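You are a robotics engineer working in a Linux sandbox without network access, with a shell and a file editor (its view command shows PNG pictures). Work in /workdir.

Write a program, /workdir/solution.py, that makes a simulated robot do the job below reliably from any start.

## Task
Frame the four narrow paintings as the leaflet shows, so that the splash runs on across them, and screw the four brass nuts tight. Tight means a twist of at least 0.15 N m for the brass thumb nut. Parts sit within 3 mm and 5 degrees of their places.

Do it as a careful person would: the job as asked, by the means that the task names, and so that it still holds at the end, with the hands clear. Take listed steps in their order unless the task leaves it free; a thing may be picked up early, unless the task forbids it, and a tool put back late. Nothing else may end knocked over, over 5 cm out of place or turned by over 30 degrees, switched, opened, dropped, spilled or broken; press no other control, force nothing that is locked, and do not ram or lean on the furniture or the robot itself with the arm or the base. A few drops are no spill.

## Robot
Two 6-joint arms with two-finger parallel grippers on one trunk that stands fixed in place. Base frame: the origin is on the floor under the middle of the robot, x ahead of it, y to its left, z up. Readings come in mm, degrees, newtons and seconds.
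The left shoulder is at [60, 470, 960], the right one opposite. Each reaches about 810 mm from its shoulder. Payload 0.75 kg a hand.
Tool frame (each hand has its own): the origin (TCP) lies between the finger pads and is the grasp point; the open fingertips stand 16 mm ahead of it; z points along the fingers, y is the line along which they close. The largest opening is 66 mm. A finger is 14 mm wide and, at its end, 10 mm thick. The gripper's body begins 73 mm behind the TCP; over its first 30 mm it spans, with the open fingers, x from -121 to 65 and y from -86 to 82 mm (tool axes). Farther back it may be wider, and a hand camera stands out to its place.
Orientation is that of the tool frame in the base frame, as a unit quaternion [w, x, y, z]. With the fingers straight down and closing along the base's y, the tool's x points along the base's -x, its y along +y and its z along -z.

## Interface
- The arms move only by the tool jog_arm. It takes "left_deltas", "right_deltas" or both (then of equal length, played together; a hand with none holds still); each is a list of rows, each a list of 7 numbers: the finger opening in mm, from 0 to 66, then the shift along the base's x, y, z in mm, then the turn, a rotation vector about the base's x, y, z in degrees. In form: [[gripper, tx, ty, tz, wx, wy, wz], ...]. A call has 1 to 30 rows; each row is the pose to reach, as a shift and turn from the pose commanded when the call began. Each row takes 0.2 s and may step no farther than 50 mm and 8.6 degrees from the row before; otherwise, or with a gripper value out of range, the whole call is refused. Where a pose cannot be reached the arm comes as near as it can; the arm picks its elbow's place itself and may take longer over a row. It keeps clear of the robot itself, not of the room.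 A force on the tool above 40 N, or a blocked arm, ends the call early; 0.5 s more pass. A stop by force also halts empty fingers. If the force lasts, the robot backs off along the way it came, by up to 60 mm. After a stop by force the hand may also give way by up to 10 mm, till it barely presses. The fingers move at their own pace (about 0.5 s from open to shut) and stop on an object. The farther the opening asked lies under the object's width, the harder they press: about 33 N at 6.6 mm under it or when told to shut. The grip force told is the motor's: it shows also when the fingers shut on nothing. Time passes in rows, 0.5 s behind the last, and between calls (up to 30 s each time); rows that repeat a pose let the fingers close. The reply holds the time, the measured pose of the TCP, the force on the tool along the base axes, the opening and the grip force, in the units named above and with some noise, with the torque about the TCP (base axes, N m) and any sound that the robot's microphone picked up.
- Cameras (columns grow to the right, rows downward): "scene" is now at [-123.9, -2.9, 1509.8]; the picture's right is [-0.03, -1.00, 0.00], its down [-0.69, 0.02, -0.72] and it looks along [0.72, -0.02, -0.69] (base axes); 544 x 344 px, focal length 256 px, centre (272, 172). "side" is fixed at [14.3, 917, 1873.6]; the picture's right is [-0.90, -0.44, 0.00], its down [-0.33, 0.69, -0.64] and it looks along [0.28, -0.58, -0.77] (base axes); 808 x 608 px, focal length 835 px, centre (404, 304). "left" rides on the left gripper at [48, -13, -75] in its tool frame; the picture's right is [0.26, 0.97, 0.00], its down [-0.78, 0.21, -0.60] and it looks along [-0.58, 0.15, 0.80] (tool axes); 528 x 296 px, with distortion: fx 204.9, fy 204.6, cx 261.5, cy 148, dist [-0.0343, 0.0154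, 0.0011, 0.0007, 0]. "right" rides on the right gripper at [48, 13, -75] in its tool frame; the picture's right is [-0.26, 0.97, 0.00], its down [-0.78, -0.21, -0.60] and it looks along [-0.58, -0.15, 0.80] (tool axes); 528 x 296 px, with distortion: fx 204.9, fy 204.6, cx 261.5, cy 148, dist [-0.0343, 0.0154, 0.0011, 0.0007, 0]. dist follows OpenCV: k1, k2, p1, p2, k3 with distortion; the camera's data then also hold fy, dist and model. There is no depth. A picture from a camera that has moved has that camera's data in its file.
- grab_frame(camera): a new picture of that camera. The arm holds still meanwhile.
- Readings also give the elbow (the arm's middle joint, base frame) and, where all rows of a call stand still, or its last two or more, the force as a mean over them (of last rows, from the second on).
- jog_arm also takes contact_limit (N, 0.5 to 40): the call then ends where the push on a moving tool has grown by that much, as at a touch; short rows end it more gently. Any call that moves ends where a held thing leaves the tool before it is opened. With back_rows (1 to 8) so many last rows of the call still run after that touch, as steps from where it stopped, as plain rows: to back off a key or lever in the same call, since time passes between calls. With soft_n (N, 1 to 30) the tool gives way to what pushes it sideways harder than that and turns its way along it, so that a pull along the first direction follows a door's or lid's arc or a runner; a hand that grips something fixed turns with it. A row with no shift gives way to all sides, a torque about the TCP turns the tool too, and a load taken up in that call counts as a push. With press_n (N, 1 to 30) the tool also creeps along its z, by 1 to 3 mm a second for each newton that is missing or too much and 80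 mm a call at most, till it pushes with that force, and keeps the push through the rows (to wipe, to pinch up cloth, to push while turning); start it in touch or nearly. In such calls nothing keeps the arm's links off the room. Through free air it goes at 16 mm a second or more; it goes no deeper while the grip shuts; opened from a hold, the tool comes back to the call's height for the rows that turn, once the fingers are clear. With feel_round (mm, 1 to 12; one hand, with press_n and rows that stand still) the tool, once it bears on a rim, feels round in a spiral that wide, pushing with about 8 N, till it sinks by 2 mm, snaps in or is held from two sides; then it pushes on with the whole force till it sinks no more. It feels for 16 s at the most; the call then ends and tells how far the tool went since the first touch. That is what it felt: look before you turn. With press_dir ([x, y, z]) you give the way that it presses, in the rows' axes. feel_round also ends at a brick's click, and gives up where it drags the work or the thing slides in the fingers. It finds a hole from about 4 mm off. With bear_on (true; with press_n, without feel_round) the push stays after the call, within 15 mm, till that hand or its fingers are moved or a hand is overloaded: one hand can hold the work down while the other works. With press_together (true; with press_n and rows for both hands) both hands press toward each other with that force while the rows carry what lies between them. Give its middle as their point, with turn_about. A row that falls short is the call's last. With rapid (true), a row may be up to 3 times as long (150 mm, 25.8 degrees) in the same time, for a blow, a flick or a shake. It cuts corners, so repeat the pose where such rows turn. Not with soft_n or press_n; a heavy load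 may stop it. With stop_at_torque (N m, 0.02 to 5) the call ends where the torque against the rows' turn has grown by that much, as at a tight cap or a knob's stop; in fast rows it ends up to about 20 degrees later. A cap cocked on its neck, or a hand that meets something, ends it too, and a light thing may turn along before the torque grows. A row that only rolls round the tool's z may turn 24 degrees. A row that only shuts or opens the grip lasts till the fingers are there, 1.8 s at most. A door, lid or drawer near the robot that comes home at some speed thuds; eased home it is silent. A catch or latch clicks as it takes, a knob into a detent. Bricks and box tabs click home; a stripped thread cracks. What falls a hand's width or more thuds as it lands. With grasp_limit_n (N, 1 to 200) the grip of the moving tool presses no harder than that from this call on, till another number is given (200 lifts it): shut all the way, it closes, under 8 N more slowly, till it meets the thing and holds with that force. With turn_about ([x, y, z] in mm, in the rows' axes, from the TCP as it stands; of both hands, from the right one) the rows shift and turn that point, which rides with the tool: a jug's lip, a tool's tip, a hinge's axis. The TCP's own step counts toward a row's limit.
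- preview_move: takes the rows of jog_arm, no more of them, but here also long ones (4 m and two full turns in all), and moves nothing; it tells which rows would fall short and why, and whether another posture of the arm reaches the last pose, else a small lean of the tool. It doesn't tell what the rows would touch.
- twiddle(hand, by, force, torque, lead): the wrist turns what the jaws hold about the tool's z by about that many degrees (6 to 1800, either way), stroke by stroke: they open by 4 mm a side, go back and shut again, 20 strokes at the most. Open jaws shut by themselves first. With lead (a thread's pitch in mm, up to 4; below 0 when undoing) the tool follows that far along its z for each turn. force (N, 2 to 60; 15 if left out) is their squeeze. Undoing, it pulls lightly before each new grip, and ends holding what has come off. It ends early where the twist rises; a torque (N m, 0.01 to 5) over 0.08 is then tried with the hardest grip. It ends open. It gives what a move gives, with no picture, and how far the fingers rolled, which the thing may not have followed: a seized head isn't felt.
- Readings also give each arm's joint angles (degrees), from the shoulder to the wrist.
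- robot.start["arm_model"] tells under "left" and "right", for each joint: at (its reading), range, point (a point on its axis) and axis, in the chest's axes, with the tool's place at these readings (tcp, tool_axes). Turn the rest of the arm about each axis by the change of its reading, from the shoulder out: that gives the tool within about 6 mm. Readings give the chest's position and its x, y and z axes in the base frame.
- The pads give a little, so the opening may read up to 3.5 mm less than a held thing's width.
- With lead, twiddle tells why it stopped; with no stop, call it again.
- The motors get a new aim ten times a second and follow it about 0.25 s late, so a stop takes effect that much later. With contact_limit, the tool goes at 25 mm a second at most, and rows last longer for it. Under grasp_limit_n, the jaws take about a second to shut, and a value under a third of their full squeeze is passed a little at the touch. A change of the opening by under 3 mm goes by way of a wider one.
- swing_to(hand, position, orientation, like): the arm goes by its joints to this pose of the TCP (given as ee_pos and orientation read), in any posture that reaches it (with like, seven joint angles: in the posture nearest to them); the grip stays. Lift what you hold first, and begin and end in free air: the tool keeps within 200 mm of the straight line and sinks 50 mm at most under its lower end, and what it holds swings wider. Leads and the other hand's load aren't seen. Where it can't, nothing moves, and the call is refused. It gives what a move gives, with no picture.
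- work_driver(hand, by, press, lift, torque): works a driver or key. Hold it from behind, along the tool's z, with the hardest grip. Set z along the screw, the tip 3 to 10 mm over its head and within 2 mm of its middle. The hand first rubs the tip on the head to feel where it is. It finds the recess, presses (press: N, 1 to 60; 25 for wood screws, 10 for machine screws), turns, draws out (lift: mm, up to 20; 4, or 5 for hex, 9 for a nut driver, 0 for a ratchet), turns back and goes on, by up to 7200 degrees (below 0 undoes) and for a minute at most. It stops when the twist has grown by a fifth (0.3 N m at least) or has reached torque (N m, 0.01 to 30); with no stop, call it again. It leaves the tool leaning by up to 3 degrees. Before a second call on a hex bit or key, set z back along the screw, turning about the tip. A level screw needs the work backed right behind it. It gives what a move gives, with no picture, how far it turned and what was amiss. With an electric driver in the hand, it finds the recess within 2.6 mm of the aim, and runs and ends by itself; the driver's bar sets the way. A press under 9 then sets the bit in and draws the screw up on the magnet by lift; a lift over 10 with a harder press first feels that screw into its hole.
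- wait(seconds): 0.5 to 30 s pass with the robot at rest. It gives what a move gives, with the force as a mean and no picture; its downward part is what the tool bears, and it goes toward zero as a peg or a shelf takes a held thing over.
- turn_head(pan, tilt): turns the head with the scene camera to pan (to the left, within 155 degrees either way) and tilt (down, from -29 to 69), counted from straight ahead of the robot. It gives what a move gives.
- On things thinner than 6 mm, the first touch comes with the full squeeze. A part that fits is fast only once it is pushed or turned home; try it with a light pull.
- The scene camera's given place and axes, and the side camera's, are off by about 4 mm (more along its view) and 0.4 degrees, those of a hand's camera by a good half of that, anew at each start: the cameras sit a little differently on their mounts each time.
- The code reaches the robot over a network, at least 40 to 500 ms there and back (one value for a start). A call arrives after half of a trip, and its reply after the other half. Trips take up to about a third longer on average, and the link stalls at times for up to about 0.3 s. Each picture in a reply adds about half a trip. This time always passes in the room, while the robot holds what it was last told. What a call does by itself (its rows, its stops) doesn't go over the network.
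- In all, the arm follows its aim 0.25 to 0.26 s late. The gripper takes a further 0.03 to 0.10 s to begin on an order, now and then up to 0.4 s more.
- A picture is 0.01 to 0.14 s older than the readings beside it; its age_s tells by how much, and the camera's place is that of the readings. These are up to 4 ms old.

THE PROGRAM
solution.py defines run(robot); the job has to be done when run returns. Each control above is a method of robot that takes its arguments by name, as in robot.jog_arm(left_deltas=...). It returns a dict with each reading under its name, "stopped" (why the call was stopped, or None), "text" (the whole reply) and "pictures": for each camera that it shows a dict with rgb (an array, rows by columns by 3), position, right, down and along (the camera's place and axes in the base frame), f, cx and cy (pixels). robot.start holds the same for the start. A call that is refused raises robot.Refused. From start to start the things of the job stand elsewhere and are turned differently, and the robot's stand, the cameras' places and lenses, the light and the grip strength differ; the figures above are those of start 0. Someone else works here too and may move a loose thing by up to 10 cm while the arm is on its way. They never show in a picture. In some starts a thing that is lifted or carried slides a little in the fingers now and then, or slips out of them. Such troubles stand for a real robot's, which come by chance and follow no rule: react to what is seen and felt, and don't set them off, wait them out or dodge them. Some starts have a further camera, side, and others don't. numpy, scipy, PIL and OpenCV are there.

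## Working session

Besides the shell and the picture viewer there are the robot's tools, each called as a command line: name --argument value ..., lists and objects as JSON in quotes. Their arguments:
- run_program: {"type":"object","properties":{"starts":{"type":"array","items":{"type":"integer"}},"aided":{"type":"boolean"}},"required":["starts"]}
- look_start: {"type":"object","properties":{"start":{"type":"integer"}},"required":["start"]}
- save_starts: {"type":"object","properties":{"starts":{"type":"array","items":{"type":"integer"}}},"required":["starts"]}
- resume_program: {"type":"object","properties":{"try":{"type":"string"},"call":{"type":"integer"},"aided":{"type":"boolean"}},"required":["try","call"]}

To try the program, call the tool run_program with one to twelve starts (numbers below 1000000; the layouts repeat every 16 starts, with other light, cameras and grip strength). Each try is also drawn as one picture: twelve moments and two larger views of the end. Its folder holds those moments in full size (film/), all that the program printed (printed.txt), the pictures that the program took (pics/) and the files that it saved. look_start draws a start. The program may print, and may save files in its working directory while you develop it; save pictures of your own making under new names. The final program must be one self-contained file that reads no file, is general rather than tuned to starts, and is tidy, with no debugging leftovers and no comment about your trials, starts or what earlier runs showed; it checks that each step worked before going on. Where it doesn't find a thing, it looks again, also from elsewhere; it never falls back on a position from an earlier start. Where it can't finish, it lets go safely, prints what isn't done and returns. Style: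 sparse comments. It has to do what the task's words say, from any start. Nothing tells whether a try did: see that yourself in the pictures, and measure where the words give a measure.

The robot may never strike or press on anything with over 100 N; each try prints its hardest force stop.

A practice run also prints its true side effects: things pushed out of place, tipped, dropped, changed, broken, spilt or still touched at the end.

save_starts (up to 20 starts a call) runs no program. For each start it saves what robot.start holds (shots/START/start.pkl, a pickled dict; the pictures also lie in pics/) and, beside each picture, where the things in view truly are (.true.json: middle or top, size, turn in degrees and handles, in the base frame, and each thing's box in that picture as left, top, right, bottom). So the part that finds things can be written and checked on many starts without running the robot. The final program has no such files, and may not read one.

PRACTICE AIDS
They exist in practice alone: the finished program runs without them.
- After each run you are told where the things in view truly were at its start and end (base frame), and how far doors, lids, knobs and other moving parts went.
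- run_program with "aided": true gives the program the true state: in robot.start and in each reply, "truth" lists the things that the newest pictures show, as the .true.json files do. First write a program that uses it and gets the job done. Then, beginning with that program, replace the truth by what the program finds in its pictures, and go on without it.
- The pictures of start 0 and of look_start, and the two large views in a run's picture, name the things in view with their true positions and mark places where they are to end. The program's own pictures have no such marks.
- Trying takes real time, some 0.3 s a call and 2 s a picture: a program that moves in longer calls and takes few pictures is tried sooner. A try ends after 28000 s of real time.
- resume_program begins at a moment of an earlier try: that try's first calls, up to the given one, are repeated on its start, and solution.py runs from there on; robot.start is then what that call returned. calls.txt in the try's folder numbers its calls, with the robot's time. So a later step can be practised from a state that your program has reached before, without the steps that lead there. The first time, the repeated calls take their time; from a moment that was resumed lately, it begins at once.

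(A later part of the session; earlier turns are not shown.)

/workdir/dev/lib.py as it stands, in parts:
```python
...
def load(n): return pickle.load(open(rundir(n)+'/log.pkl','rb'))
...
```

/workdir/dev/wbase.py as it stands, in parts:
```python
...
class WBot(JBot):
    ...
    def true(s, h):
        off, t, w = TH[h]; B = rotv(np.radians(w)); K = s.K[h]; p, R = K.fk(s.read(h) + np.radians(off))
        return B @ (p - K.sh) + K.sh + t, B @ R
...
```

```bash
cd /workdir && cat dev/src/50_plan.py dev/src/60_job.py
```

```text
# ---------------------------------------------------------------- planning

# How deep the fingertips go, where along the part they may hold it, and by how much they may roll.
DEPTH = {'block': 11, 'painting': 9, 'long rail': 12, 'short rail': 12, 'nut': 13}
OFFSETS = {'block': (27, 0, -15), 'painting': (37, 15, -10), 'long rail': (0, 30, 60, 90, -30),
           'short rail': (0, 30, 55, -25), 'nut': (0,)}
ROLLS = {'block': 12, 'painting': 8, 'long rail': 15, 'short rail': 15, 'nut': 12}
TURNS = {'block': (0, 180), 'painting': (0,), 'long rail': (0, 180), 'short rail': (0, 180),
         'nut': range(0, 360, 15)}
PITCHES = (0, 10, 20, 28, 35, 42, -10, -20)


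@functools.cache
def grasps(kind):
    """Poses of the tool in the part's frame, and their costs; the first is plumb."""
    tools, costs = [], []
    for yaw, offset, pitch in itertools.product((0, 180) if kind == 'painting' else (0,), OFFSETS[kind], PITCHES):
        tip = SHAPES[kind].height - DEPTH[kind] + 5 * abs(np.sin(np.radians(pitch)))
        middle = 0 if kind == 'nut' and not pitch else 3.6
        tools.append(flat(0, 0, tip, yaw) @ DOWN @ pose((offset, 0, 0), (0, -pitch, 0)) @ pose((-middle, 0, -15.7)))
        costs.append((pitch / 20) ** 2 + (pitch / 35) ** 8 + abs(offset - OFFSETS[kind][0]) / 30 + (offset / 60) ** 4)
    return np.array(tools), np.array(costs)


def rolled(kind, roll):
    """The pose in which a part ends, in its own frame, when rolled fingers shut on it."""
    middle = SHAPES[kind].height - DEPTH[kind] / 2
    rise = SHAPES[kind].width / 2 * abs(np.sin(np.radians(roll)))
    return pose((0, 0, middle + rise), (roll, 0, 0)) @ pose((0, 0, -middle))


def hand_points(opening):
    """Points on the fingers and on the gripper's body, in the tool's frame."""
    fingers = [(3.6 + a * (5 + 0.23 * d), side * (opening / 2 + b * max(8, 1 + 0.41 * d)), 15.7 - d)
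               for d in (0, 8, 18, 30, 45, 60) for a in (-1, 1) for b in (0, 1) for side in (-1, 1)]
    body = [(x, side * y, -73) for x, y in ((-121, 25), (-35, 86), (35, 86), (65, 25), (75, 0)) for side in (-1, 1)]
    return np.array(fingers + body)


@dataclass
class Move:
    """One part to be carried: the grasp, and the part's poses as it is taken and as it is left."""
    part: Part
    arm: Arm
    grasp: np.ndarray
    turn: float
    roll: float
    goal: np.ndarray
    cost: float
    final: bool = False

    @property
    def taking(self):
        """The tool's pose on the part where that lies now."""
        T = self.part.pose if self.part.kind != 'nut' else flat(*self.part.pose[:3, 3])
        return T @ flat(0, 0, 0, self.turn) @ rolled(self.part.kind, self.roll) @ self.grasp

    @property
    def lookout(self):
        """A pose with the hand's camera above the part's near end."""
        shape = self.part.shape
        T = flat(*self.part.pose[:3, 3], yaw_of(self.taking @ DOWN)) @ DOWN
        T = T @ pose((max(shape.length / 2 - 15, 25), 0, -shape.height))
        leans = (leaning(self.arm, T, lean) @ pose((0, 0, -105)) for lean in range(0, 31, 5))
        return self.arm.within_reach(min(leans, key=lambda T: max(self.arm.stretch(T), REACH - 5)))


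class Planner:
    """Finds the way of one part to its seat: directly, or by a place where it is taken anew."""

    def __init__(self, arms, bench, board, part, others):
        self.arms, self.bench, self.board, self.part, self.kind = arms, bench, board, part, part.kind
        self.others = [(BOARD, board)] + [(other.shape, other.pose) for other in others]

    def room(self, tools, opening):
        """The least distance of the hand from anything else, for each of the tool poses."""
        points = np.einsum('nij,pj->npi', tools[:, :3, :3], hand_points(opening)) + tools[:, None, :3, 3]
        points = points.reshape(-1, 3)
        room = np.minimum(points[:, 2] - self.bench.height(points) + 3, self.bench.from_leaflet(points) - 15)
        for shape, T in self.others:
            near = np.linalg.norm(points - T[:3, 3], axis=1) < np.hypot(shape.length, shape.width) / 2 + 40
            room[near] = np.minimum(room[near], distance_to(shape.boxes, apply(inv(T), points[near])))
        return room.reshape(len(tools), -1).min(1)

    def efforts(self, arm, T, taking):
        """For each grasp the least cost of having the part at T, and the turn and roll for that."""
        tools, _ = grasps(self.kind)
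        rolls = ROLLS[self.kind] * np.array([0, 0.5, -0.5, 1, -1] if taking else [0])
        ways = np.array(list(itertools.product(TURNS[self.kind], rolls)))
        T = flat(*T[:3, 3]) if self.kind == 'nut' else T
        poses = np.array([T @ flat(0, 0, 0, turn) @ rolled(self.kind, roll) @ tools for turn, roll in ways])
        costs = 2 * ramp(arm.stretch(poses), 560, REACH) + (arm.joints(poses)[..., 5] / 170) ** 2 + abs(ways[:, 1:]) / 3
        able = arm.reaches(poses) & (arm.stretch(poses) < REACH - 2)
        costs[~able] = np.inf
        if able.any():
            room = self.room(poses[able], SHAPES[self.kind].width + (8 if taking else 4))
            costs[able] += np.where(room > 0.5, 2 * ramp(room, 6, 0), np.inf)
        return costs.min(0), ways[costs.argmin(0)]

    def carry(self, arm, start, goal, final):
        """The cheapest move from the start's efforts to the goal, or None."""
        tools, costs = grasps(self.kind)
        (taking, ways), (leaving, turns) = start, self.efforts(arm, goal, False)
        costs = costs + taking + leaving
        best = 0 if final and self.kind == 'nut' else costs.argmin()
        if np.isfinite(costs[best]):
            goal = flat(*goal[:3, 3]) if self.kind == 'nut' else goal
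            return Move(self.part, arm, tools[best], *ways[best], goal @ flat(0, 0, 0, turns[best, 0]), costs[best], final)

    def direct(self, start, seat):
        moves = [self.carry(arm, self.efforts(arm, start, True), seat, True) for arm in self.arms]
        return min(filter(None, moves), key=lambda move: move.cost, default=None)

    def resting(self, T):
        """T at the height at which the part would lie firmly there, or None."""
        plan = plan_points(self.kind)
        points = apply(T, plan)
        ground, inside = self.bench.height(points), self.bench.inside_mat(points)
        near, under = np.where(inside > -5, MAT_TOP, ground) * 1.0, np.where(inside > 4, ground, TABLE_TOP) * 1.0
        for shape, X in self.others:
            for box in shape.boxes:
                outside = distance_to(box[None, :, :2], apply(inv(X), points)[:, :2])
                near[outside < 8] = np.maximum(near[outside < 8], X[2, 3] + box[1, 2])
                under[outside < -2] = np.maximum(under[outside < -2], X[2, 3] + box[1, 2])
        bearing = plan[under > near.max() - 1.5, :2] / (SHAPES[self.kind].length, SHAPES[self.kind].width)
        if all((bearing * corner > 0.2).all(1).any() for corner in itertools.product((-1, 1), repeat=2)):
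            return flat(*T[:2, 3], near.max(), yaw_of(T))

    def stages(self):
        """Places on the board that both arms reach, the nearest first."""
        yaws = {'nut': [0], 'painting': [0, 90, 180, 270]}.get(self.kind, [0, 90])
        places = [self.board @ flat(x, y, 0, yaw) for x, y, yaw in grid(span(75, 15), span(130, 6.5), yaws)]
        return sorted(places, key=lambda T: max(np.linalg.norm((T[:3, 3] - arm.shoulder)[:2]) for arm in self.arms))

    def by_stage(self, seat, places):
        starts = [(arm, self.efforts(arm, self.part.pose, True)) for arm in self.arms]
        starts = [(arm, start) for arm, start in starts if np.isfinite(start[0]).any()]
        found = []
        for T in itertools.islice(filter(lambda T: T is not None, map(self.resting, places)), 40 * bool(starts)):
            moves = [move for arm, start in starts if (move := self.carry(arm, start, T, False))]
            onward = moves and self.direct(T, seat)
            if onward:
                found.append(min(moves, key=lambda move: move.cost))
                found[-1].cost += onward.cost + 8
            if len(found) == 6:
                break
        return min(found, key=lambda move: move.cost, default=None)

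    def plan(self, seat):
        return self.direct(self.part.pose, seat) or self.by_stage(seat, self.stages())


# ---------------------------------------------------------------- the job

PAINTING_SEAT, RAIL_TOP = 9, PLATE + 24
# How far above its seat a part first meets the pegs, block or studs.
ENTRY = {'block': 11, 'painting': PLATE + 15 - PAINTING_SEAT, 'long rail': 33, 'short rail': 21, 'nut': 9}


class Job:
    def __init__(self, robot):
        self.robot = robot
        self.arms = [Arm(robot, side) for side in ('left', 'right')]
        self.board = None
        self.bench = Bench(flat(450, 0, 0))
        self.parts = []
        self.tints = {}

    # ------------------------------------------------------------ looking

    def sorted_colours(self, view, camera):
        seen = view.mat_tint(self.bench.ground(self.bench.mat))
        self.tints[camera] = max(self.tints.get(camera, (1, (0.14, 0.17))), seen, key=lambda t: t[0])
        view.sort_colours(self.tints[camera][1], self.bench.ground(self.bench.area))
        return view

    def look(self, arm, margin=4):
        return self.sorted_colours(arm.look(margin), arm.side)

    def overview(self):
        return self.sorted_colours(View(self.robot.grab_frame(camera='scene')['pictures']['scene']), 'scene')

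    def find_board(self, view):
        places = grid(np.arange(300, 620, 15), span(300, 15), [MAT_TOP], np.arange(-90, 90, 10))
        best = places[rate(view, 'board', places, 18).argmax()]
        place, score = climb(view, 'board', best, [(6, 4), (3, 2), (1.5, 1)], 7)
        found = fit(view, [(BOARD, np.eye(4))], flat(*place), [5, 5, 0.1, 0.01, 0.01, 2], (2, 2))
        if score < 0.5 or found.match < 0.4:
            raise Trouble('the backboard was not found')
        return levelled(found.pose)

    def calibrate(self, arm):
        calibration, count = Calibration(arm, self.board), 0
        arm.move(flat(400, 430 * arm.sign, 900, -60 * arm.sign) @ DOWN)
        calibration.add_fingers(self.look(arm, margin=None))
        for yaw, lean, distance in SIGHTINGS:
            target = apply(self.board, (0, 40 * arm.sign, 0))
            T = sighting(arm, target, yaw * arm.sign, (lean[0] * arm.sign, lean[1]), distance)
            if arm.reaches(T):
                arm.move(T)
                count += calibration.add_board(self.look(arm), first=not count)
        if count < 4 or calibration.spread > 2:
            raise Trouble(f'the {arm.side} arm could not be calibrated')
        arm.move(arm.rest)

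    def prepare(self):
        for arm in self.arms:
            arm.swing(arm.rest)
        self.robot.turn_head(pan=0, tilt=50)
        self.board = self.find_board(self.overview())
        self.bench = Bench(self.board)
        for arm in self.arms:
            self.calibrate(arm)

    def survey(self):
        for arm in self.arms:
            self.park(arm)
        view = self.overview()
        self.parts = [Part(kind, T) for kind, T in self.bench.detect(view, COUNTS, self.bench.area, [('board', self.board)])]
        paintings = [part for part in self.parts if part.kind == 'painting']
        misfits = [panel_misfit(view, part.pose) for part in paintings]
        order = min(itertools.permutations(range(4), len(paintings)),
                    key=lambda order: sum(misfit[k].min() for misfit, k in zip(misfits, order)))
        for part, misfit, panel in zip(paintings, misfits, order):
            part.panel, part.pose = panel, part.pose @ flat(0, 0, 0, 180 * misfit[panel].argmin())

    def others(self, part):
        return [other for other in self.parts if other is not part]

    def solids(self, part):
        return [(BOARD, self.board)] + [(other.shape, other.pose) for other in self.others(part)]

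    def shift_board(self, T):
        for part in self.parts:
            if part.state != 'loose':
                part.pose = T @ inv(self.board) @ part.pose
        self.board = T

    def track_board(self, view):
        """Fits the board with all that is mounted on it; gives its pose as this view has it."""
        members = [(BOARD, np.eye(4))] + [(p.shape, inv(self.board) @ p.pose) for p in self.parts if p.state == 'mounted']
        hiding = [(p.shape, p.pose) for p in self.parts if p.state != 'mounted']
        found = fit(view, members, self.board, [3, 3, 2, 0.4, 0.4, 1], (8, 4, 2, 2), hiding)
        if found.match < 0.5:
            raise Trouble('the frame is not where it was')
        self.shift_board(flat(*found.pose[:2, 3], MAT_TOP, yaw_of(found.pose)))
        return found

    def locate(self, part, view):
        """Finds the part in a hand's picture, near where it was thought to be."""
        if part.state == 'staged' and self.confirm(part, view, part.pose):
            return
        taken = [(other.kind, other.pose) for other in self.others(part) if other.state == part.state]
        for radius in (25, 120):
            area = part.pose[:2, 3] + [[-radius], [radius]]
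            level = part.pose[2, 3] if part.state == 'staged' else None
            for _, T in self.bench.detect(view, {part.kind: 1}, area, taken, level):
                if self.confirm(part, view, T @ flat(0, 0, 0, 180 * (T[:3, 0] @ part.pose[:3, 0] < 0))):
                    return
        raise Trouble(f'a {part.kind} is not where it was')

    def confirm(self, part, view, guess):
        fits = []
        for x, y in ((0, 0), (-8, 0), (8, 0), (0, -4), (0, 4)):
            fits.append(self.bench.refine(view, part.kind, guess @ pose((x, y, 0)), self.solids(part)))
            if fits[-1].match > 0.92 and fits[-1].ends > 0.8:
                break
        found = max(fits, key=lambda found: 2 * found.match + found.ends)
        good = found.match > 0.7 and found.ends > 0.5 and found.seen > 30
        if good:
            part.pose = found.pose
        return good

    def find_held(self, move, view):
        """Corrects the grasp by what the hand's camera sees of the held part."""
        part, arm = move.part, move.arm
        sigma = [3, 0.3, 2, 1, 3, 0.5]
        found = fit(view, [(part.shape, np.eye(4))], arm.tool @ inv(move.grasp), sigma, (10, 6, 4, 2, 2))
        part.pose, move.grasp = found.pose, inv(found.pose) @ arm.tool
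        return found

    # ------------------------------------------------------------ moving

    def travel(self, arm, goal, load=None):
        """Up, across above everything, and down to the goal; load is the move under way."""
        for other in self.arms:
            if other is not arm and goal is not arm.rest:
                self.park(other)
        top = max([self.board[2, 3] + BOARD.height] + [part.pose[2, 3] + part.shape.height for part in self.parts
                                                       if not load or part is not load.part])
        height = top + 14 + (load.grasp[2, 3] if load else 25)
        ends = [raised(T, max(0, height - T[2, 3])) for T in (arm.tool, goal)]
        limit = self.bench.origin[0, 3] + 170
        across = np.linalg.norm((ends[0] - ends[1])[:2, 3]) > 60
        inside = [moved(T, (limit - T[0, 3], 0, 0)) for T in ends if across and T[0, 3] > limit + 30]
        stops = [arm.within_reach(T) for T in (ends[0], *inside, ends[1])] + [goal]
        stops = [B for A, B in zip([arm.tool] + stops, stops) if not np.allclose(A, B, atol=1e-3)]
        if stops and not arm.move(*stops):
            raise Trouble(f'the {arm.side} arm was stopped on its way')

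    def park(self, arm):
        if np.linalg.norm((arm.tool - arm.rest)[:3, 3]) > 30:
            self.travel(arm, arm.rest)

    def planner(self, part):
        return Planner(self.arms, self.bench, self.board, part, self.others(part))

    def plan(self, parts, seat):
        seat = self.board @ seat
        moves = [move for part in parts if (move := self.planner(part).direct(part.pose, seat))]
        if not moves or min(move.cost for move in moves) > 9:
            planners = map(self.planner, parts)
            moves += itertools.islice(filter(None, (p.by_stage(seat, p.stages()) for p in planners)), 1)
        if not moves:
            raise Trouble(f'no {parts[0].kind} can be reached')
        return min(moves, key=lambda move: move.cost)

    def fetch(self, parts, seat):
        """Picks up one of the parts; gives the move that is under way."""
        move = self.plan(parts, seat)
        part = move.part
        for _ in range(3):
            move.arm.grip = 66
            self.travel(move.arm, move.lookout)
            self.locate(part, self.look(move.arm))
            move = self.plan([part], seat)
            arm, planner = move.arm, self.planner(part)
            openings = [min(66, part.shape.width + extra) for extra in (18, 13, 8)]
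            arm.grip = max(openings, key=lambda opening: min(planner.room(move.taking[None], opening)[0], 3))
            self.travel(arm, raised(move.taking, 32))
            if self.confirm(part, self.look(arm), part.pose):
                break
        else:
            raise Trouble(f'a {part.kind} could not be made out')
        arm.move(raised(move.taking, 20), move.taking)
        arm.set_grip(0)
        if not -4.5 < arm.opening - part.shape.width < 1.5:
            raise Trouble(f'a {part.kind} was not gripped well')
        slip = gap(move.taking, arm.tool)
        move.grasp = move.grasp @ pose(slip[:3] * (1, 0, 1), slip[3:] * (0, 1, 0))
        part.state = 'held'
        return move

    def release(self, move):
        arm, part = move.arm, move.part
        if arm.grip == 0:
            arm.set_grip(part.shape.width + 4)
            arm.move(raised(arm.tool, DEPTH[part.kind] + 8))
        arm.grip = 66
        arm.move(arm.within_reach(raised(arm.tool, 30)))

    def sight(self, move):
        """Looks at the held part and the frame; gives the frame's pose as this hand sees it."""
        view = self.look(move.arm)
        self.find_held(move, view)
        return self.track_board(view).pose

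    def put(self, move):
        """Sets the held part on its seat or stage, and lets go."""
        arm, part = move.arm, move.part
        seat = inv(self.board) @ move.goal
        entry = ENTRY[part.kind] if move.final else 0
        self.travel(arm, raised(move.goal, entry + 30) @ move.grasp, move)
        goal = self.sight(move) @ seat
        arm.move(raised(goal, entry + 4) @ move.grasp)
        if move.final:
            goal = self.sight(move) @ seat
            self.insert(move, goal)
        else:
            arm.move(raised(goal, -2) @ move.grasp, step=8)
        if move.final and part.kind == 'nut':
            self.screw(arm)
        self.release(move)
        part.pose, part.state = self.board @ seat, 'staged'
        view = self.look(arm)
        board = self.track_board(view).pose
        found = fit(view, [(part.shape, np.eye(4))], board @ seat, [3, 3, 4, 2, 3, 2 * (part.kind != 'nut') + 0.01], (8, 4, 2, 2), self.solids(part))
        self.miss = gap(board @ seat, found.pose)
        if move.final:
            part.state = 'mounted'

    def insert(self, move, goal):
        arm, entry = move.arm, ENTRY[move.part.kind]
        at = lambda height, x=0, y=0, yaw=0: raised(goal, height) @ flat(x, y, 0, yaw) @ move.grasp
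        above = lambda: (arm.tool @ inv(move.grasp))[2, 3] - goal[2, 3]
        ends = np.array([[-0.45], [0.45]]) * (move.part.shape.length, 0, 0)
        arm.settle(at(entry + 3), apply(inv(move.grasp), ends), 0.8)
        note('settled', gap(goal, arm.tool @ inv(move.grasp)).round(1))
        arm.move(at(entry - 7), step=3)
        note('entered', gap(goal, arm.tool @ inv(move.grasp)).round(1))
        if move.part.kind == 'nut':
            return
        for radius in (1, 2):
            if above() < entry - 4:
                break
            turns = np.arange(20) * 2 * np.pi / 7
            arm.follow([arm.joints(at(entry - 7, radius * np.cos(t), radius * np.sin(t), 0.3 * radius * np.sin(t * 0.6)))
                        for t in turns], pressing=True)
            note('wiggled', gap(goal, arm.tool @ inv(move.grasp)).round(1))
        if above() < entry - 4:
            arm.move(at(-3), step=5)
            note('home', gap(goal, arm.tool @ inv(move.grasp)).round(1))

    def screw(self, arm):
        for _ in range(4):
            arm.take(self.robot.twiddle(hand=arm.side, by=1800, force=15, torque=0.25, lead=1))
            note('twiddle', arm.tool[:3, 3], arm.q, arm.opening, repr(arm.reply['stopped']), [l for l in arm.reply['text'].split('\n') if not l.startswith(('left_', 'right_', 'chest', 'head'))])
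            if 'tight' in arm.reply['text'] or arm.reply['stopped']:
                break
        arm.aim, arm.grip = arm.q - arm.play(arm.q)[0], 40
        arm.move(raised(arm.tool, 40))
        arm.swing(arm.tool)

    def steps(self):
        yield from (('block', flat(0, y, PLATE), None) for y in ROWS)
        yield from (('painting', flat(0, ROWS[k], PAINTING_SEAT), k) for k in (3, 2, 1, 0))
        yield from (('long rail', flat(x, 0, PLATE, 90), None) for x in (-97, 97))
        yield from (('short rail', flat(0, y, PLATE), None) for y in (144.5, -144.5))
        yield from (('nut', flat(x, y, RAIL_TOP), None) for x, y in STUDS)

    def mount(self, kind, seat, panel):
        for _ in range(3):
            parts = [part for part in self.parts if (part.kind, part.panel) == (kind, panel) and part.state != 'mounted']
            move = self.fetch([part for part in parts if part.state == 'staged'] or parts, seat)
            self.put(move)
            if move.final:
                return
```

```bash
cd /workdir && cat dev/hooks.py dev/p_a.py dev/ck.sh dev/build.sh dev/lib.py dev/show.py dev/s.sh dev/n.sh dev/moves.py; ls runs | tail -30; df -h /workdir | tail -1
```

```text
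# ======== dev hooks (not part of the final program)
import pickle, time, traceback
np.set_printoptions(precision=2, suppress=True, linewidth=200)
LOG = []
def note(*a):
    with open('notes.txt', 'a') as f: print('[%d %.0f]' % (SPY.n, SPY.t), *a, file=f)
class Spy:
    def __init__(s, robot): s.robot, s.start, s.Refused, s.n, s.t, s.truth, s.pic = robot, robot.start, robot.Refused, 0, 0, {}, None
    def __getattr__(s, name):
        def call(**kw):
            r = getattr(s.robot, name)(**kw); s.n += 1; s.t = r.get('time', s.t)
            if name == 'grab_frame': s.pic = r['pictures'][kw['camera']]; s.truth = r.get('truth')
            else: LOG.append((s.n, name, kw, {k: v for k, v in r.items() if k not in ('pictures', 'truth')}))
            if r.get('stopped') or 'out of reach' in r.get('text', ''): note('STOP', name, r.get('stopped'), r['text'][:200])
            return r
        return call
def wrap(owner, name, after):
    old = owner[name] if isinstance(owner, dict) else getattr(owner, name)
    def new(*a, **k):
        r = old(*a, **k); after(r, *a, **k); return r
    owner.__setitem__(name, new) if isinstance(owner, dict) else setattr(owner, name, new)
VIEWS = []
def keep(view, job, arm=None, margin=4):
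    view.n = SPY.n
    VIEWS.append(dict(n=SPY.n, pic={k: v for k, v in SPY.pic.items() if k != 'rgb'}, camera=view.camera.copy(), truth=SPY.truth, side=arm and arm.side,
                      tool=arm and arm.tool, opening=arm and arm.opening, q=arm and arm.q, mat=job.bench.mat, tint=job.tints[arm.side if arm else 'scene'][1], board=job.board, tag=getattr(job, 'tag', None),
                      parts=[(p.kind, p.pose.copy(), p.state) for p in getattr(job, 'parts', [])]))
wrap(Job, 'look', keep); wrap(Job, 'overview', keep)
FITS = []
QUIET = [0]
def keepfit(r, view, members, guess, sigma, radii=None, others=()):
    names = {id(v): k for k, v in SHAPES.items()}
    FITS.append(dict(n=SPY.n, members=[(names.get(id(s), 'tip'), p) for s, p in members], guess=guess, sigma=sigma, radii=radii, pose=r.pose, camera=view.camera.copy(),
                     others=[(names.get(id(s), 'tip'), p) for s, p in others], match=r.match, seen=r.seen))
    note('  fit', names.get(id(members[0][0]), 'tip'), 'm %.2f e %.2f n %d' % (r.match, r.ends, r.seen), 'd', gap(guess, r.pose).round(1), 'sd', (np.diag(np.linalg.inv(r.information + np.diag(1 / np.square(sigma)))) ** .5).round(1))
wrap(globals(), 'fit', keepfit)
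wrap(Job, 'calibrate', lambda r, job, arm: note('cal', arm.side, arm.error))
wrap(Calibration, 'add', lambda r, c, t: note('  spread %.2f' % c.spread))
MOVES = []
wrap(Arm, 'move', lambda r, arm, *p, **k: MOVES.append(dict(n=SPY.n, side=arm.side, goal=p[-1], got=arm.tool, want=arm.joints(p[-1]), q=arm.q)))
def desc(m):
    G = m.grasp; tip = apply(G, [(3.6, 0, 15.7)])[0]
    return '%s %s%s p%d o%d r%d c%.0f at %s' % (m.part.kind, m.arm.side, '' if m.final else '>(%d,%d,%d,%d)' % (*m.goal[:3, 3], yaw_of(m.goal)), round(tilt_of(G)), abs(tip[0]), m.roll, m.cost, m.part.pose[:3, 3].round())
wrap(Job, 'plan', lambda m, *a: note('plan', desc(m)))
wrap(Job, 'put', lambda r, job, m: note('put', job.miss.round(1)))
def save(job, name):
    robot, job.robot = job.robot, None
    for a in job.arms: a.robot = None
    state = dict(job.__dict__, arms=[dict(a.__dict__, reply=None) for a in job.arms], parts=[p.__dict__ for p in job.parts], bench=job.bench.origin)
    pickle.dump(state, open('ck_%s.pkl' % name, 'wb')); note('CHECKPOINT', name, 'call', SPY.n)
    job.robot = robot
    for a in job.arms: a.robot = robot
def restore(robot, file):
    job = Job(robot); state = pickle.load(open(file, 'rb'))
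    for a, d in zip(job.arms, state.pop('arms')): a.__dict__.update(d); a.robot = robot
    job.parts = [Part(**d) for d in state.pop('parts')]
    job.__dict__.update(state); job.robot = robot
    job.bench = Bench(job.bench)
    return job
def dev_run(robot, body):
    global SPY
    SPY = Spy(robot); t = time.time()
    try: body(SPY)
    except Exception: note(traceback.format_exc()); print(traceback.format_exc()[-200:])
    finally:
        pickle.dump(dict(log=LOG, views=VIEWS, fits=FITS, moves=MOVES), open('log.pkl', 'wb'))
        print('calls', SPY.n, 'sim %.0f real %.0f' % (SPY.t, time.time() - t))
import os
CK = eval(open('/workdir/dev/ck.txt').read())
def body(robot):
    if CK: job = restore(robot, '/workdir/runs/%s/ck_%d.pkl' % CK[:2])
    else: job = Job(robot); job.prepare(); job.survey(); save(job, 0)
    for n, step in list(enumerate(job.steps()))[CK[1] if CK else 0:CK[2] if CK else 16]:
        job.mount(*step); save(job, n + 1)
    for arm in job.arms: job.park(arm)
    job.overview()
def run(robot): dev_run(robot, body)
#!/bin/bash
# ck.sh body.py run from to : dev build that restores that checkpoint
cd /workdir; dev/build.sh $1 >/dev/null
if [ -n "$2" ]; then python - "$@" <<'P'
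import sys,base64
s=open('solution.py').read(); _,_,run,a,b=sys.argv
s=s.replace("eval(open('/workdir/dev/ck.txt').read())",repr((run,int(a),int(b))))
s=s.replace("pickle.load(open(file, 'rb'))","pickle.loads(__import__('base64').b64decode(%r))"%base64.b64encode(open('runs/%s/ck_%s.pkl'%(run,a),'rb').read()))
open('solution.py','w').write(s)
P
grep "CHECKPOINT $3 " runs/$2/notes.txt; head -3 runs/$2/calls.txt | cut -c1-100
else sed -i "s|eval(open('/workdir/dev/ck.txt').read())|None|" solution.py; fi
#!/bin/bash
# build.sh            -> final program;  build.sh X.py -> dev build with hooks and dev/X.py
cd /workdir
if [ -z "$1" ]; then cat dev/src/*.py > solution.py; else cat dev/src/*.py dev/hooks.py dev/$1 > solution.py; fi
python -m py_compile solution.py && wc -l solution.py
import glob,pickle,json,sys,os
from PIL import Image
exec(''.join(open(f).read() for f in sorted(glob.glob('/workdir/dev/src/*.py'))))
np.set_printoptions(precision=2,suppress=True,linewidth=200)
sys.path.insert(0,'/workdir/dev'); from mont import mont
KIND={'frame backboard':'board','mounting block':'block','narrow painting':'painting','long frame rail':'long rail','short frame rail':'short rail','brass thumb nut':'nut'}
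def rundir(n): return '/workdir/runs/%03d_start%d'%n
def load(n): return pickle.load(open(rundir(n)+'/log.pkl','rb'))
TINTS={}
def view_of(n,v):
    pic=dict(v['pic']); pic['rgb']=np.array(Image.open(picfile(n,v['n'])).convert('RGB'))
    w=View(pic,v['camera'].copy())
    if v['side']: w.cover_fingers(v['tool'],v['opening'],4)
    w.bench=b=Bench(flat(*(v['mat'][0]+(140,450)),0)); key=(n,v['side'])
    TINTS[key]=max(TINTS.get(key,(1,(.14,.17))),w.mat_tint(b.ground(b.mat)),key=lambda t:t[0])
    w.sort_colours(v.get('tint',TINTS[key][1]),b.ground(b.area)); return w
def draw(w,items,scale=2,gamma=.8):
    a=cv2.resize((255*(w.rgb/255)**gamma).astype(np.uint8),None,fx=scale,fy=scale,interpolation=cv2.INTER_CUBIC)
    for kind,T,col in items:
        sh=SHAPES.get(kind,FINGERTIP)
        for k,e in sh.outline(apply(inv(T),w.eye)):
            P=apply(T,e[:,:3])
            for u in w.project(P[w.sees(P)]): cv2.circle(a,tuple(int(x) for x in np.round((u+.5)*scale-.5)),0 if scale<2 else 1,col,-1)
    return Image.fromarray(a)
def things(s):
    th={}
    for f in glob.glob(f'/workdir/shots/{s%16}/pics/*.true.json'):
        for t in json.load(open(f))['things']: th[(t['name'],tuple(t['centre']))]=t
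    return list(th.values())
def true_parts(s,board):
    T=things(s); b=[t for t in T if 'board' in t['name']][0]['centre']; out=[]
    for t in T:
        k=KIND[t['name']]
        out.append((k,board@flat(t['centre'][0]-b[0],t['centre'][1]-b[1],t['centre'][2]-t['size'][2]/2-746 if not t['tilt'] else t['centre'][2]-SHAPES[k].height/2-746,t['yaw']+90*(k in('painting','board'))),t['tilt']))
    return out
RUNS10=[(10,s) for s in (19,22,23,24,27,29)]
class Ax:
    C=dict(k=(0,0,0),c=(0,190,190),y=(200,170,0),r=(255,0,0),m=(255,0,255),b=(0,0,255),g=(0,160,0))
    def __init__(s,xr,yr,w=520,h=400,step=(.2,.2)):
        s.a=np.full((h,w,3),255,np.uint8); s.xr,s.yr,s.w,s.h=xr,yr,w,h
        for x in np.arange(np.ceil(xr[0]/step[0])*step[0],xr[1],step[0]): u=s.uv(x,0)[0]; cv2.line(s.a,(u,0),(u,h),(215,)*3); cv2.putText(s.a,'%g'%round(x,3),(u,h-3),0,.35,(0,0,0))
        for y in np.arange(np.ceil(yr[0]/step[1])*step[1],yr[1],step[1]): v=s.uv(0,y)[1]; cv2.line(s.a,(0,v),(w,v),(215,)*3); cv2.putText(s.a,'%g'%round(y,3),(0,v),0,.35,(0,0,0))
    def uv(s,x,y): return int((x-s.xr[0])/(s.xr[1]-s.xr[0])*s.w),int((s.yr[1]-y)/(s.yr[1]-s.yr[0])*s.h)
    def plot(s,X,Y,c='k',r=1):
        for x,y in zip(X,Y): cv2.circle(s.a,s.uv(x,y),r,s.C[c],-1)
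    def im(s): return Image.fromarray(s.a)

@functools.cache
def _pics(n):
    files=sorted((f for f in glob.glob(rundir(n)+'/pics/*.png') if not os.path.basename(f).startswith('000')),key=lambda f:int(os.path.basename(f).split('_')[0]))
    calls=[v['n'] for v in load(n)['views']]
    return dict(zip(calls,files[-len(calls):]))
def picfile(n,call): return _pics(n)[call]
# show.py run start call,call,... [scale] [cols] [raw]: pictures with the fits drawn in
exec(open('/workdir/dev/lib.py').read())
os.system('rm -f /workdir/pics/m.png'); n=(int(sys.argv[1]),int(sys.argv[2])); L=load(n); ims=[]
scale=float(sys.argv[4]) if len(sys.argv)>4 else 1.5; cols=int(sys.argv[5]) if len(sys.argv)>5 else 2
for c in map(int,sys.argv[3].split(',')):
    v=[v for v in L['views'] if v['n']==c][0]; w=view_of(n,v); items=[]
    for i,f in enumerate(f for f in L['fits'] if f['n']==c):
        items+=[(k,f['pose']@p,[(255,0,0),(0,255,0),(0,0,255),(255,0,255)][i%4]) for k,p in f['members']]
    if not v['side'] and len(sys.argv)<=6: items+=[(k,T,(0,255,255)) for k,T,s in v['parts']]
    ims.append(draw(w,items if len(sys.argv)<=6 else [],scale))
os.system('rm -f /workdir/pics/m.png'); mont(ims,'/workdir/pics/m.png',cols)
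#!/bin/bash
# s.sh run : one line per move
/workdir/dev/n.sh $1 "fit\|spread\|CHECK\|cal " | awk '/plan/{if(p==0){printf "\n%s", substr($0,1,58)}; p=1; next}{p=0; $1="";$2=""; printf " |%s", $0}' | sed 's/  */ /g; s/settled/s/g; s/entered/e/g; s/wiggled/w/g; s/home/h/g; s/plan //; s/-0\.\( \|\]\)/0\1/g; s/\.\( \|\]\)/\1/g' | cut -c1-${2:-330}; echo
#!/bin/bash
# n.sh run [pattern to drop]
grep -v "^ *File\|~~\|^    \|${2:-xxxx}" /workdir/runs/$1/notes.txt | sed 's/  */ /g; s/\[ /[/g; s/ \]/]/g' | cut -c1-150
exec(open('/workdir/dev/lib.py').read())
n=(int(sys.argv[1]),int(sys.argv[2])); L=load(n); a,b=int(sys.argv[3]),int(sys.argv[4])
M={m['n']:m for m in L['moves']}
for c,name,kw,r in L['log']:
    if a<=c<=b:
        side='left' if 'left_deltas' in kw or kw.get('hand')=='left' else 'right'
        s='%d %s %s rows %d t %.1f op %.1f F %s'%(c,name[:4],side[0],len(kw.get(side+'_deltas',[])),r['time'],r[side+'_opening'],np.array(r[side+'_contact_force']).round())
        if c in M: m=M[c]; s+=' goal %s err %s %s dq %s'%(m['goal'][:3,3].round(),(m['got']-m['goal'])[:3,3].round(1),rotvec(m['got']@inv(m['goal'])).round(1),(m['q']-m['want']).round(1))
        print(s,r['stopped'] or '')
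002_start0
003_start0
004_start0
005_start1
006_start2
007_start0
008_start0
009_start0
009_start1
009_start2
010_start19
010_start22
010_start23
010_start24
010_start27
010_start29
011_start3
012_start3
013_start3
014_start3
015_start1
015_start3
016_start1
016_start3
/dev/vda        252G  1.8G   80G   3% /
```

View /workdir/start0/pics/000_scene.png

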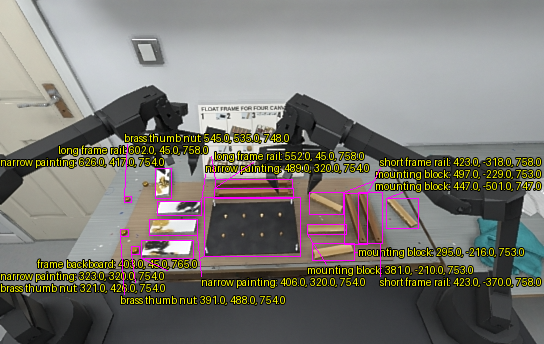

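```bash
cd /workdir && ls runs/016_start3 runs/016_start3/film | head -60; dev/s.sh 016_start3 420 | tail -12; python - <<'P'
import json
t=json.load(open('shots/3/pics/000_scene.true.json'))
for x in t['things']: print(x)
P
```

```text
runs/016_start3:
calls.txt
ck_0.pkl
ck_1.pkl
ck_10.pkl
ck_11.pkl
ck_12.pkl
ck_13.pkl
ck_14.pkl
ck_2.pkl
ck_3.pkl
ck_4.pkl
ck_5.pkl
ck_6.pkl
ck_7.pkl
ck_8.pkl
ck_9.pkl
film
film.png
log.pkl
notes.txt
pics
printed.txt
solution.py

runs/016_start3/film:
00_0s.png
01_32s.png
02_58s.png
03_91s.png
04_133s.png
05_168s.png
06_248s.png
07_312s.png
08_437s.png
09_695s.png
10_806s.png
11_960s.png
[172 286] painting left p10 o37 r0 c1 at [325 223 7 | s [0.3 0 15.5 -0.1 0.1 0.1] | e [-0.4 -0.4 7.1 -0.3 0 0.1] | h [0.3 -0.5 0.3 -0.2 -0.2 0.1] | put [1.6 -0.2 -3 0.4 -1.9 -0.1]
[191 315] painting left p0 o37 r0 c1 at [491 222 74 | s [0.3 -0.3 15.2 -0.2 0.2 0.1] | e [-0.3 -0.1 4.6 0.1 0 0.1] | h [-0.2 -0.5 0.2 -0.1 0 -0.1] | put [2.5 0.2 -0.6 0 -4.1 0.2]
[208 340] long rail right p20 o30 r0 c5 at [553 -52 | s [-0.2 -0.1 36.2 0.1 0.1 -0.2] | e [-0.7 0.7 25.2 0 0.2 0.1] | h [0.4 -0.5 0.2 -0.2 -0.1 0.2] | put [1.6 -0.6 2 -2.1 1.4 -0.3]
[228 374] long rail right p28 o30 r-7 c9 at [602 -53 | s [-0.6 0.2 34.4 0.2 0.3 0.1] | e [1.1 -1.9 32.9 -0.3 -0.2 -0.2] | w [2.6 -4.4 33.4 -0.7 -0.6 -0.2] | w [2.3 -4 33.2 -0.7 -0.6 -0.1] | put [0.3 -0.3 -0.3 -0.9 -0.2 0.1]
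[245 407] short rail right>(349,0,771,90) p0 o0 r0 c9 | put [0 -0.7 -0.2 -0.6 -0.1 -0.4]
[259 432] short rail left p0 o0 r0 c1 at [350 -1 77 | s [0 0.4 26.8 0 0.1 0.1] | e [0.3 0.1 22.1 -0.4 -0.3 0.2] | w [1 1.2 12.5 0.2 0 0.1] | h [1.8 0.4 7 -0.2 -0.3 0.2] | put [-1.6 1.4 6.2 0.3 2.7 -0.2]
[280 472] short rail right p0 o0 r0 c1 at [428 -417 | s [0.2 -0.2 25.4 0 0.1 0] | e [1.8 0.2 17.4 0.2 -0.3 0.1] | w [1.5 0 13.3 0.2 -0.2 0.1] | h [2.4 0.3 6.6 0.3 -0.6 0.1] | put [-0.2 -1.4 -0.2 0 -0.1 0]
[302 510] nut left p0 o3 r0 c2 at [550 359 746] | s [-1.2 -0.1 9.5 0 -0.1 0] | e [-0.2 0.6 3.7 0 -0.1 0] | STOP twiddle the arm has no room for the strokes time: 565.0 | 88.0, 799.7] | 0.968, -0.251, -0.004] | 7.2, -0.2] | -0.08, 0.01] | | | twiddle [502.66 88.48 800.59] [41.75 62.37 36.7 -2.5 82.72 -166.93] 19.8 'the arm has no room for the strokes' ['time: 565.0', 'fingers roll | put [0.5 -3.2 0.4 0.1 0.2 0]
[324 569] nut left>(348,-6,771,-59) p0 o3 r0 c11 at [ | put [-0.8 1.1 0.9 -0.1 -0.3 0]
[339 600] nut right p0 o3 r0 c2 at [349 -8 771] | s [-0.8 -0.2 14.1 0 0.2 -0.1] | e [-0.9 -0.5 5.5 -0.1 0.1 0.1] | twiddle [503.91 -193.86 798.82] [33.25 45.46 70.65 -4.69 66.01 159.33] 32.4 None ['time: 694.4', 'fingers rolled: 1011.0', 'strokes: 8'] | twiddle [503.84 -195.51 792.44] [33 45.66 71.61 -4.42 64.53 146.22] 33.1 None ['time: 756.7', 'fingers rolled: 710.0', 'strokes: 7'] | STOP twiddle the grip shut on n
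[359 810] nut left p0 o3 r0 c1 at [543 447 740] | s [-1.1 0.7 9.6 -0.2 0.2 0] | e [-1.3 0.8 1.6 0.1 0.2 0.1] | twiddle [327.54 95.55 800.45] [55.37 34.33 91.35 -2.2 55.01 -145.4] 52.1 None ['time: 903.2', 'fingers rolled: 500.0', 'strokes: 8'] | STOP twiddle the grip shut on nothing time: 955.8 | 89.2, 808.8] | 0.267, 0.963, 0.016] | -1.2, 0.0] | [0.74, -1.1, 1.1] | 0.04, 0 | twiddle [331.65 89.52 809.7] [55.39 34.51

{'name': 'frame backboard', 'centre': [403.0, -55.0, 765.0], 'size': [309.0, 214.0, 39.0], 'yaw': -90.0, 'tilt': 0, 'foot_top_z': [746.0, 785.0], 'box': [241, 201, 327, 254]}
{'name': 'mounting block', 'centre': [313.0, -310.0, 753.0], 'size': [129.0, 29.0, 15.0], 'yaw': -90.0, 'tilt': 0, 'foot_top_z': [746.0, 761.0], 'box': [335, 241, 374, 251]}
{'name': 'narrow painting', 'centre': [489.0, 220.0, 754.0], 'size': [50.0, 150.0, 16.0], 'yaw': 0.0, 'tilt': 0, 'foot_top_z': [746.0, 762.0], 'box': [196, 204, 234, 217]}
{'name': 'mounting block', 'centre': [381.0, -310.0, 753.0], 'size': [129.0, 29.0, 15.0], 'yaw': -90.0, 'tilt': 0, 'foot_top_z': [746.0, 761.0], 'box': [331, 226, 367, 235]}
{'name': 'narrow painting', 'centre': [323.0, 220.0, 754.0], 'size': [50.0, 150.0, 16.0], 'yaw': -180.0, 'tilt': 0, 'foot_top_z': [746.0, 762.0], 'box': [185, 239, 230, 255]}
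{'name': 'mounting block', 'centre': [449.0, -310.0, 753.0], 'size': [129.0, 29.0, 15.0], 'yaw': -90.0, 'tilt': 0, 'foot_top_z': [746.0, 761.0], 'box': [328, 212, 362, 220]}
{'name': 'narrow painting', 'centre': [629.0, 216.0, 754.0], 'size': [50.0, 151.0, 16.0], 'yaw': -106.0, 'tilt': 0, 'foot_top_z': [746.0, 762.0], 'box': [216, 185, 227, 200]}
{'name': 'mounting block', 'centre': [597.0, -308.0, 753.0], 'size': [129.0, 29.0, 15.0], 'yaw': 67.0, 'tilt': 0, 'foot_top_z': [746.0, 761.0], 'box': [321, 183, 351, 196]}
{'name': 'narrow painting', 'centre': [410.0, 445.0, 752.0], 'size': [50.0, 151.0, 16.0], 'yaw': -8.0, 'tilt': 3, 'foot_top_z': [740.0, 763.0], 'box': [132, 221, 176, 236]}
{'name': 'long frame rail', 'centre': [552.0, -55.0, 758.0], 'size': [309.0, 20.0, 24.0], 'yaw': -90.0, 'tilt': 0, 'foot_top_z': [746.0, 770.0], 'box': [245, 193, 316, 201]}
{'name': 'short frame rail', 'centre': [423.0, -418.0, 758.0], 'size': [214.0, 20.0, 24.0], 'yaw': 0.0, 'tilt': 0, 'foot_top_z': [746.0, 770.0], 'box': [363, 198, 387, 244]}
{'name': 'long frame rail', 'centre': [602.0, -55.0, 758.0], 'size': [309.0, 20.0, 24.0], 'yaw': -90.0, 'tilt': 0, 'foot_top_z': [746.0, 770.0], 'box': [249, 185, 314, 193]}
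{'name': 'short frame rail', 'centre': [364.0, -485.0, 758.0], 'size': [214.0, 20.0, 24.0], 'yaw': -170.0, 'tilt': 0, 'foot_top_z': [746.0, 770.0], 'box': [379, 208, 419, 259]}
{'name': 'brass thumb nut', 'centre': [638.0, 350.0, 752.0], 'size': [21.0, 21.0, 16.0], 'yaw': -55.0, 'tilt': 31, 'foot_top_z': [738.0, 767.0]}
{'name': 'brass thumb nut', 'centre': [548.0, 450.0, 748.0], 'size': [21.0, 21.0, 16.0], 'yaw': 67.0, 'tilt': 0, 'foot_top_z': [740.0, 756.0]}
{'name': 'brass thumb nut', 'centre': [554.0, 360.0, 754.0], 'size': [21.0, 21.0, 16.0], 'yaw': 154.0, 'tilt': 0, 'foot_top_z': [746.0, 762.0]}
```

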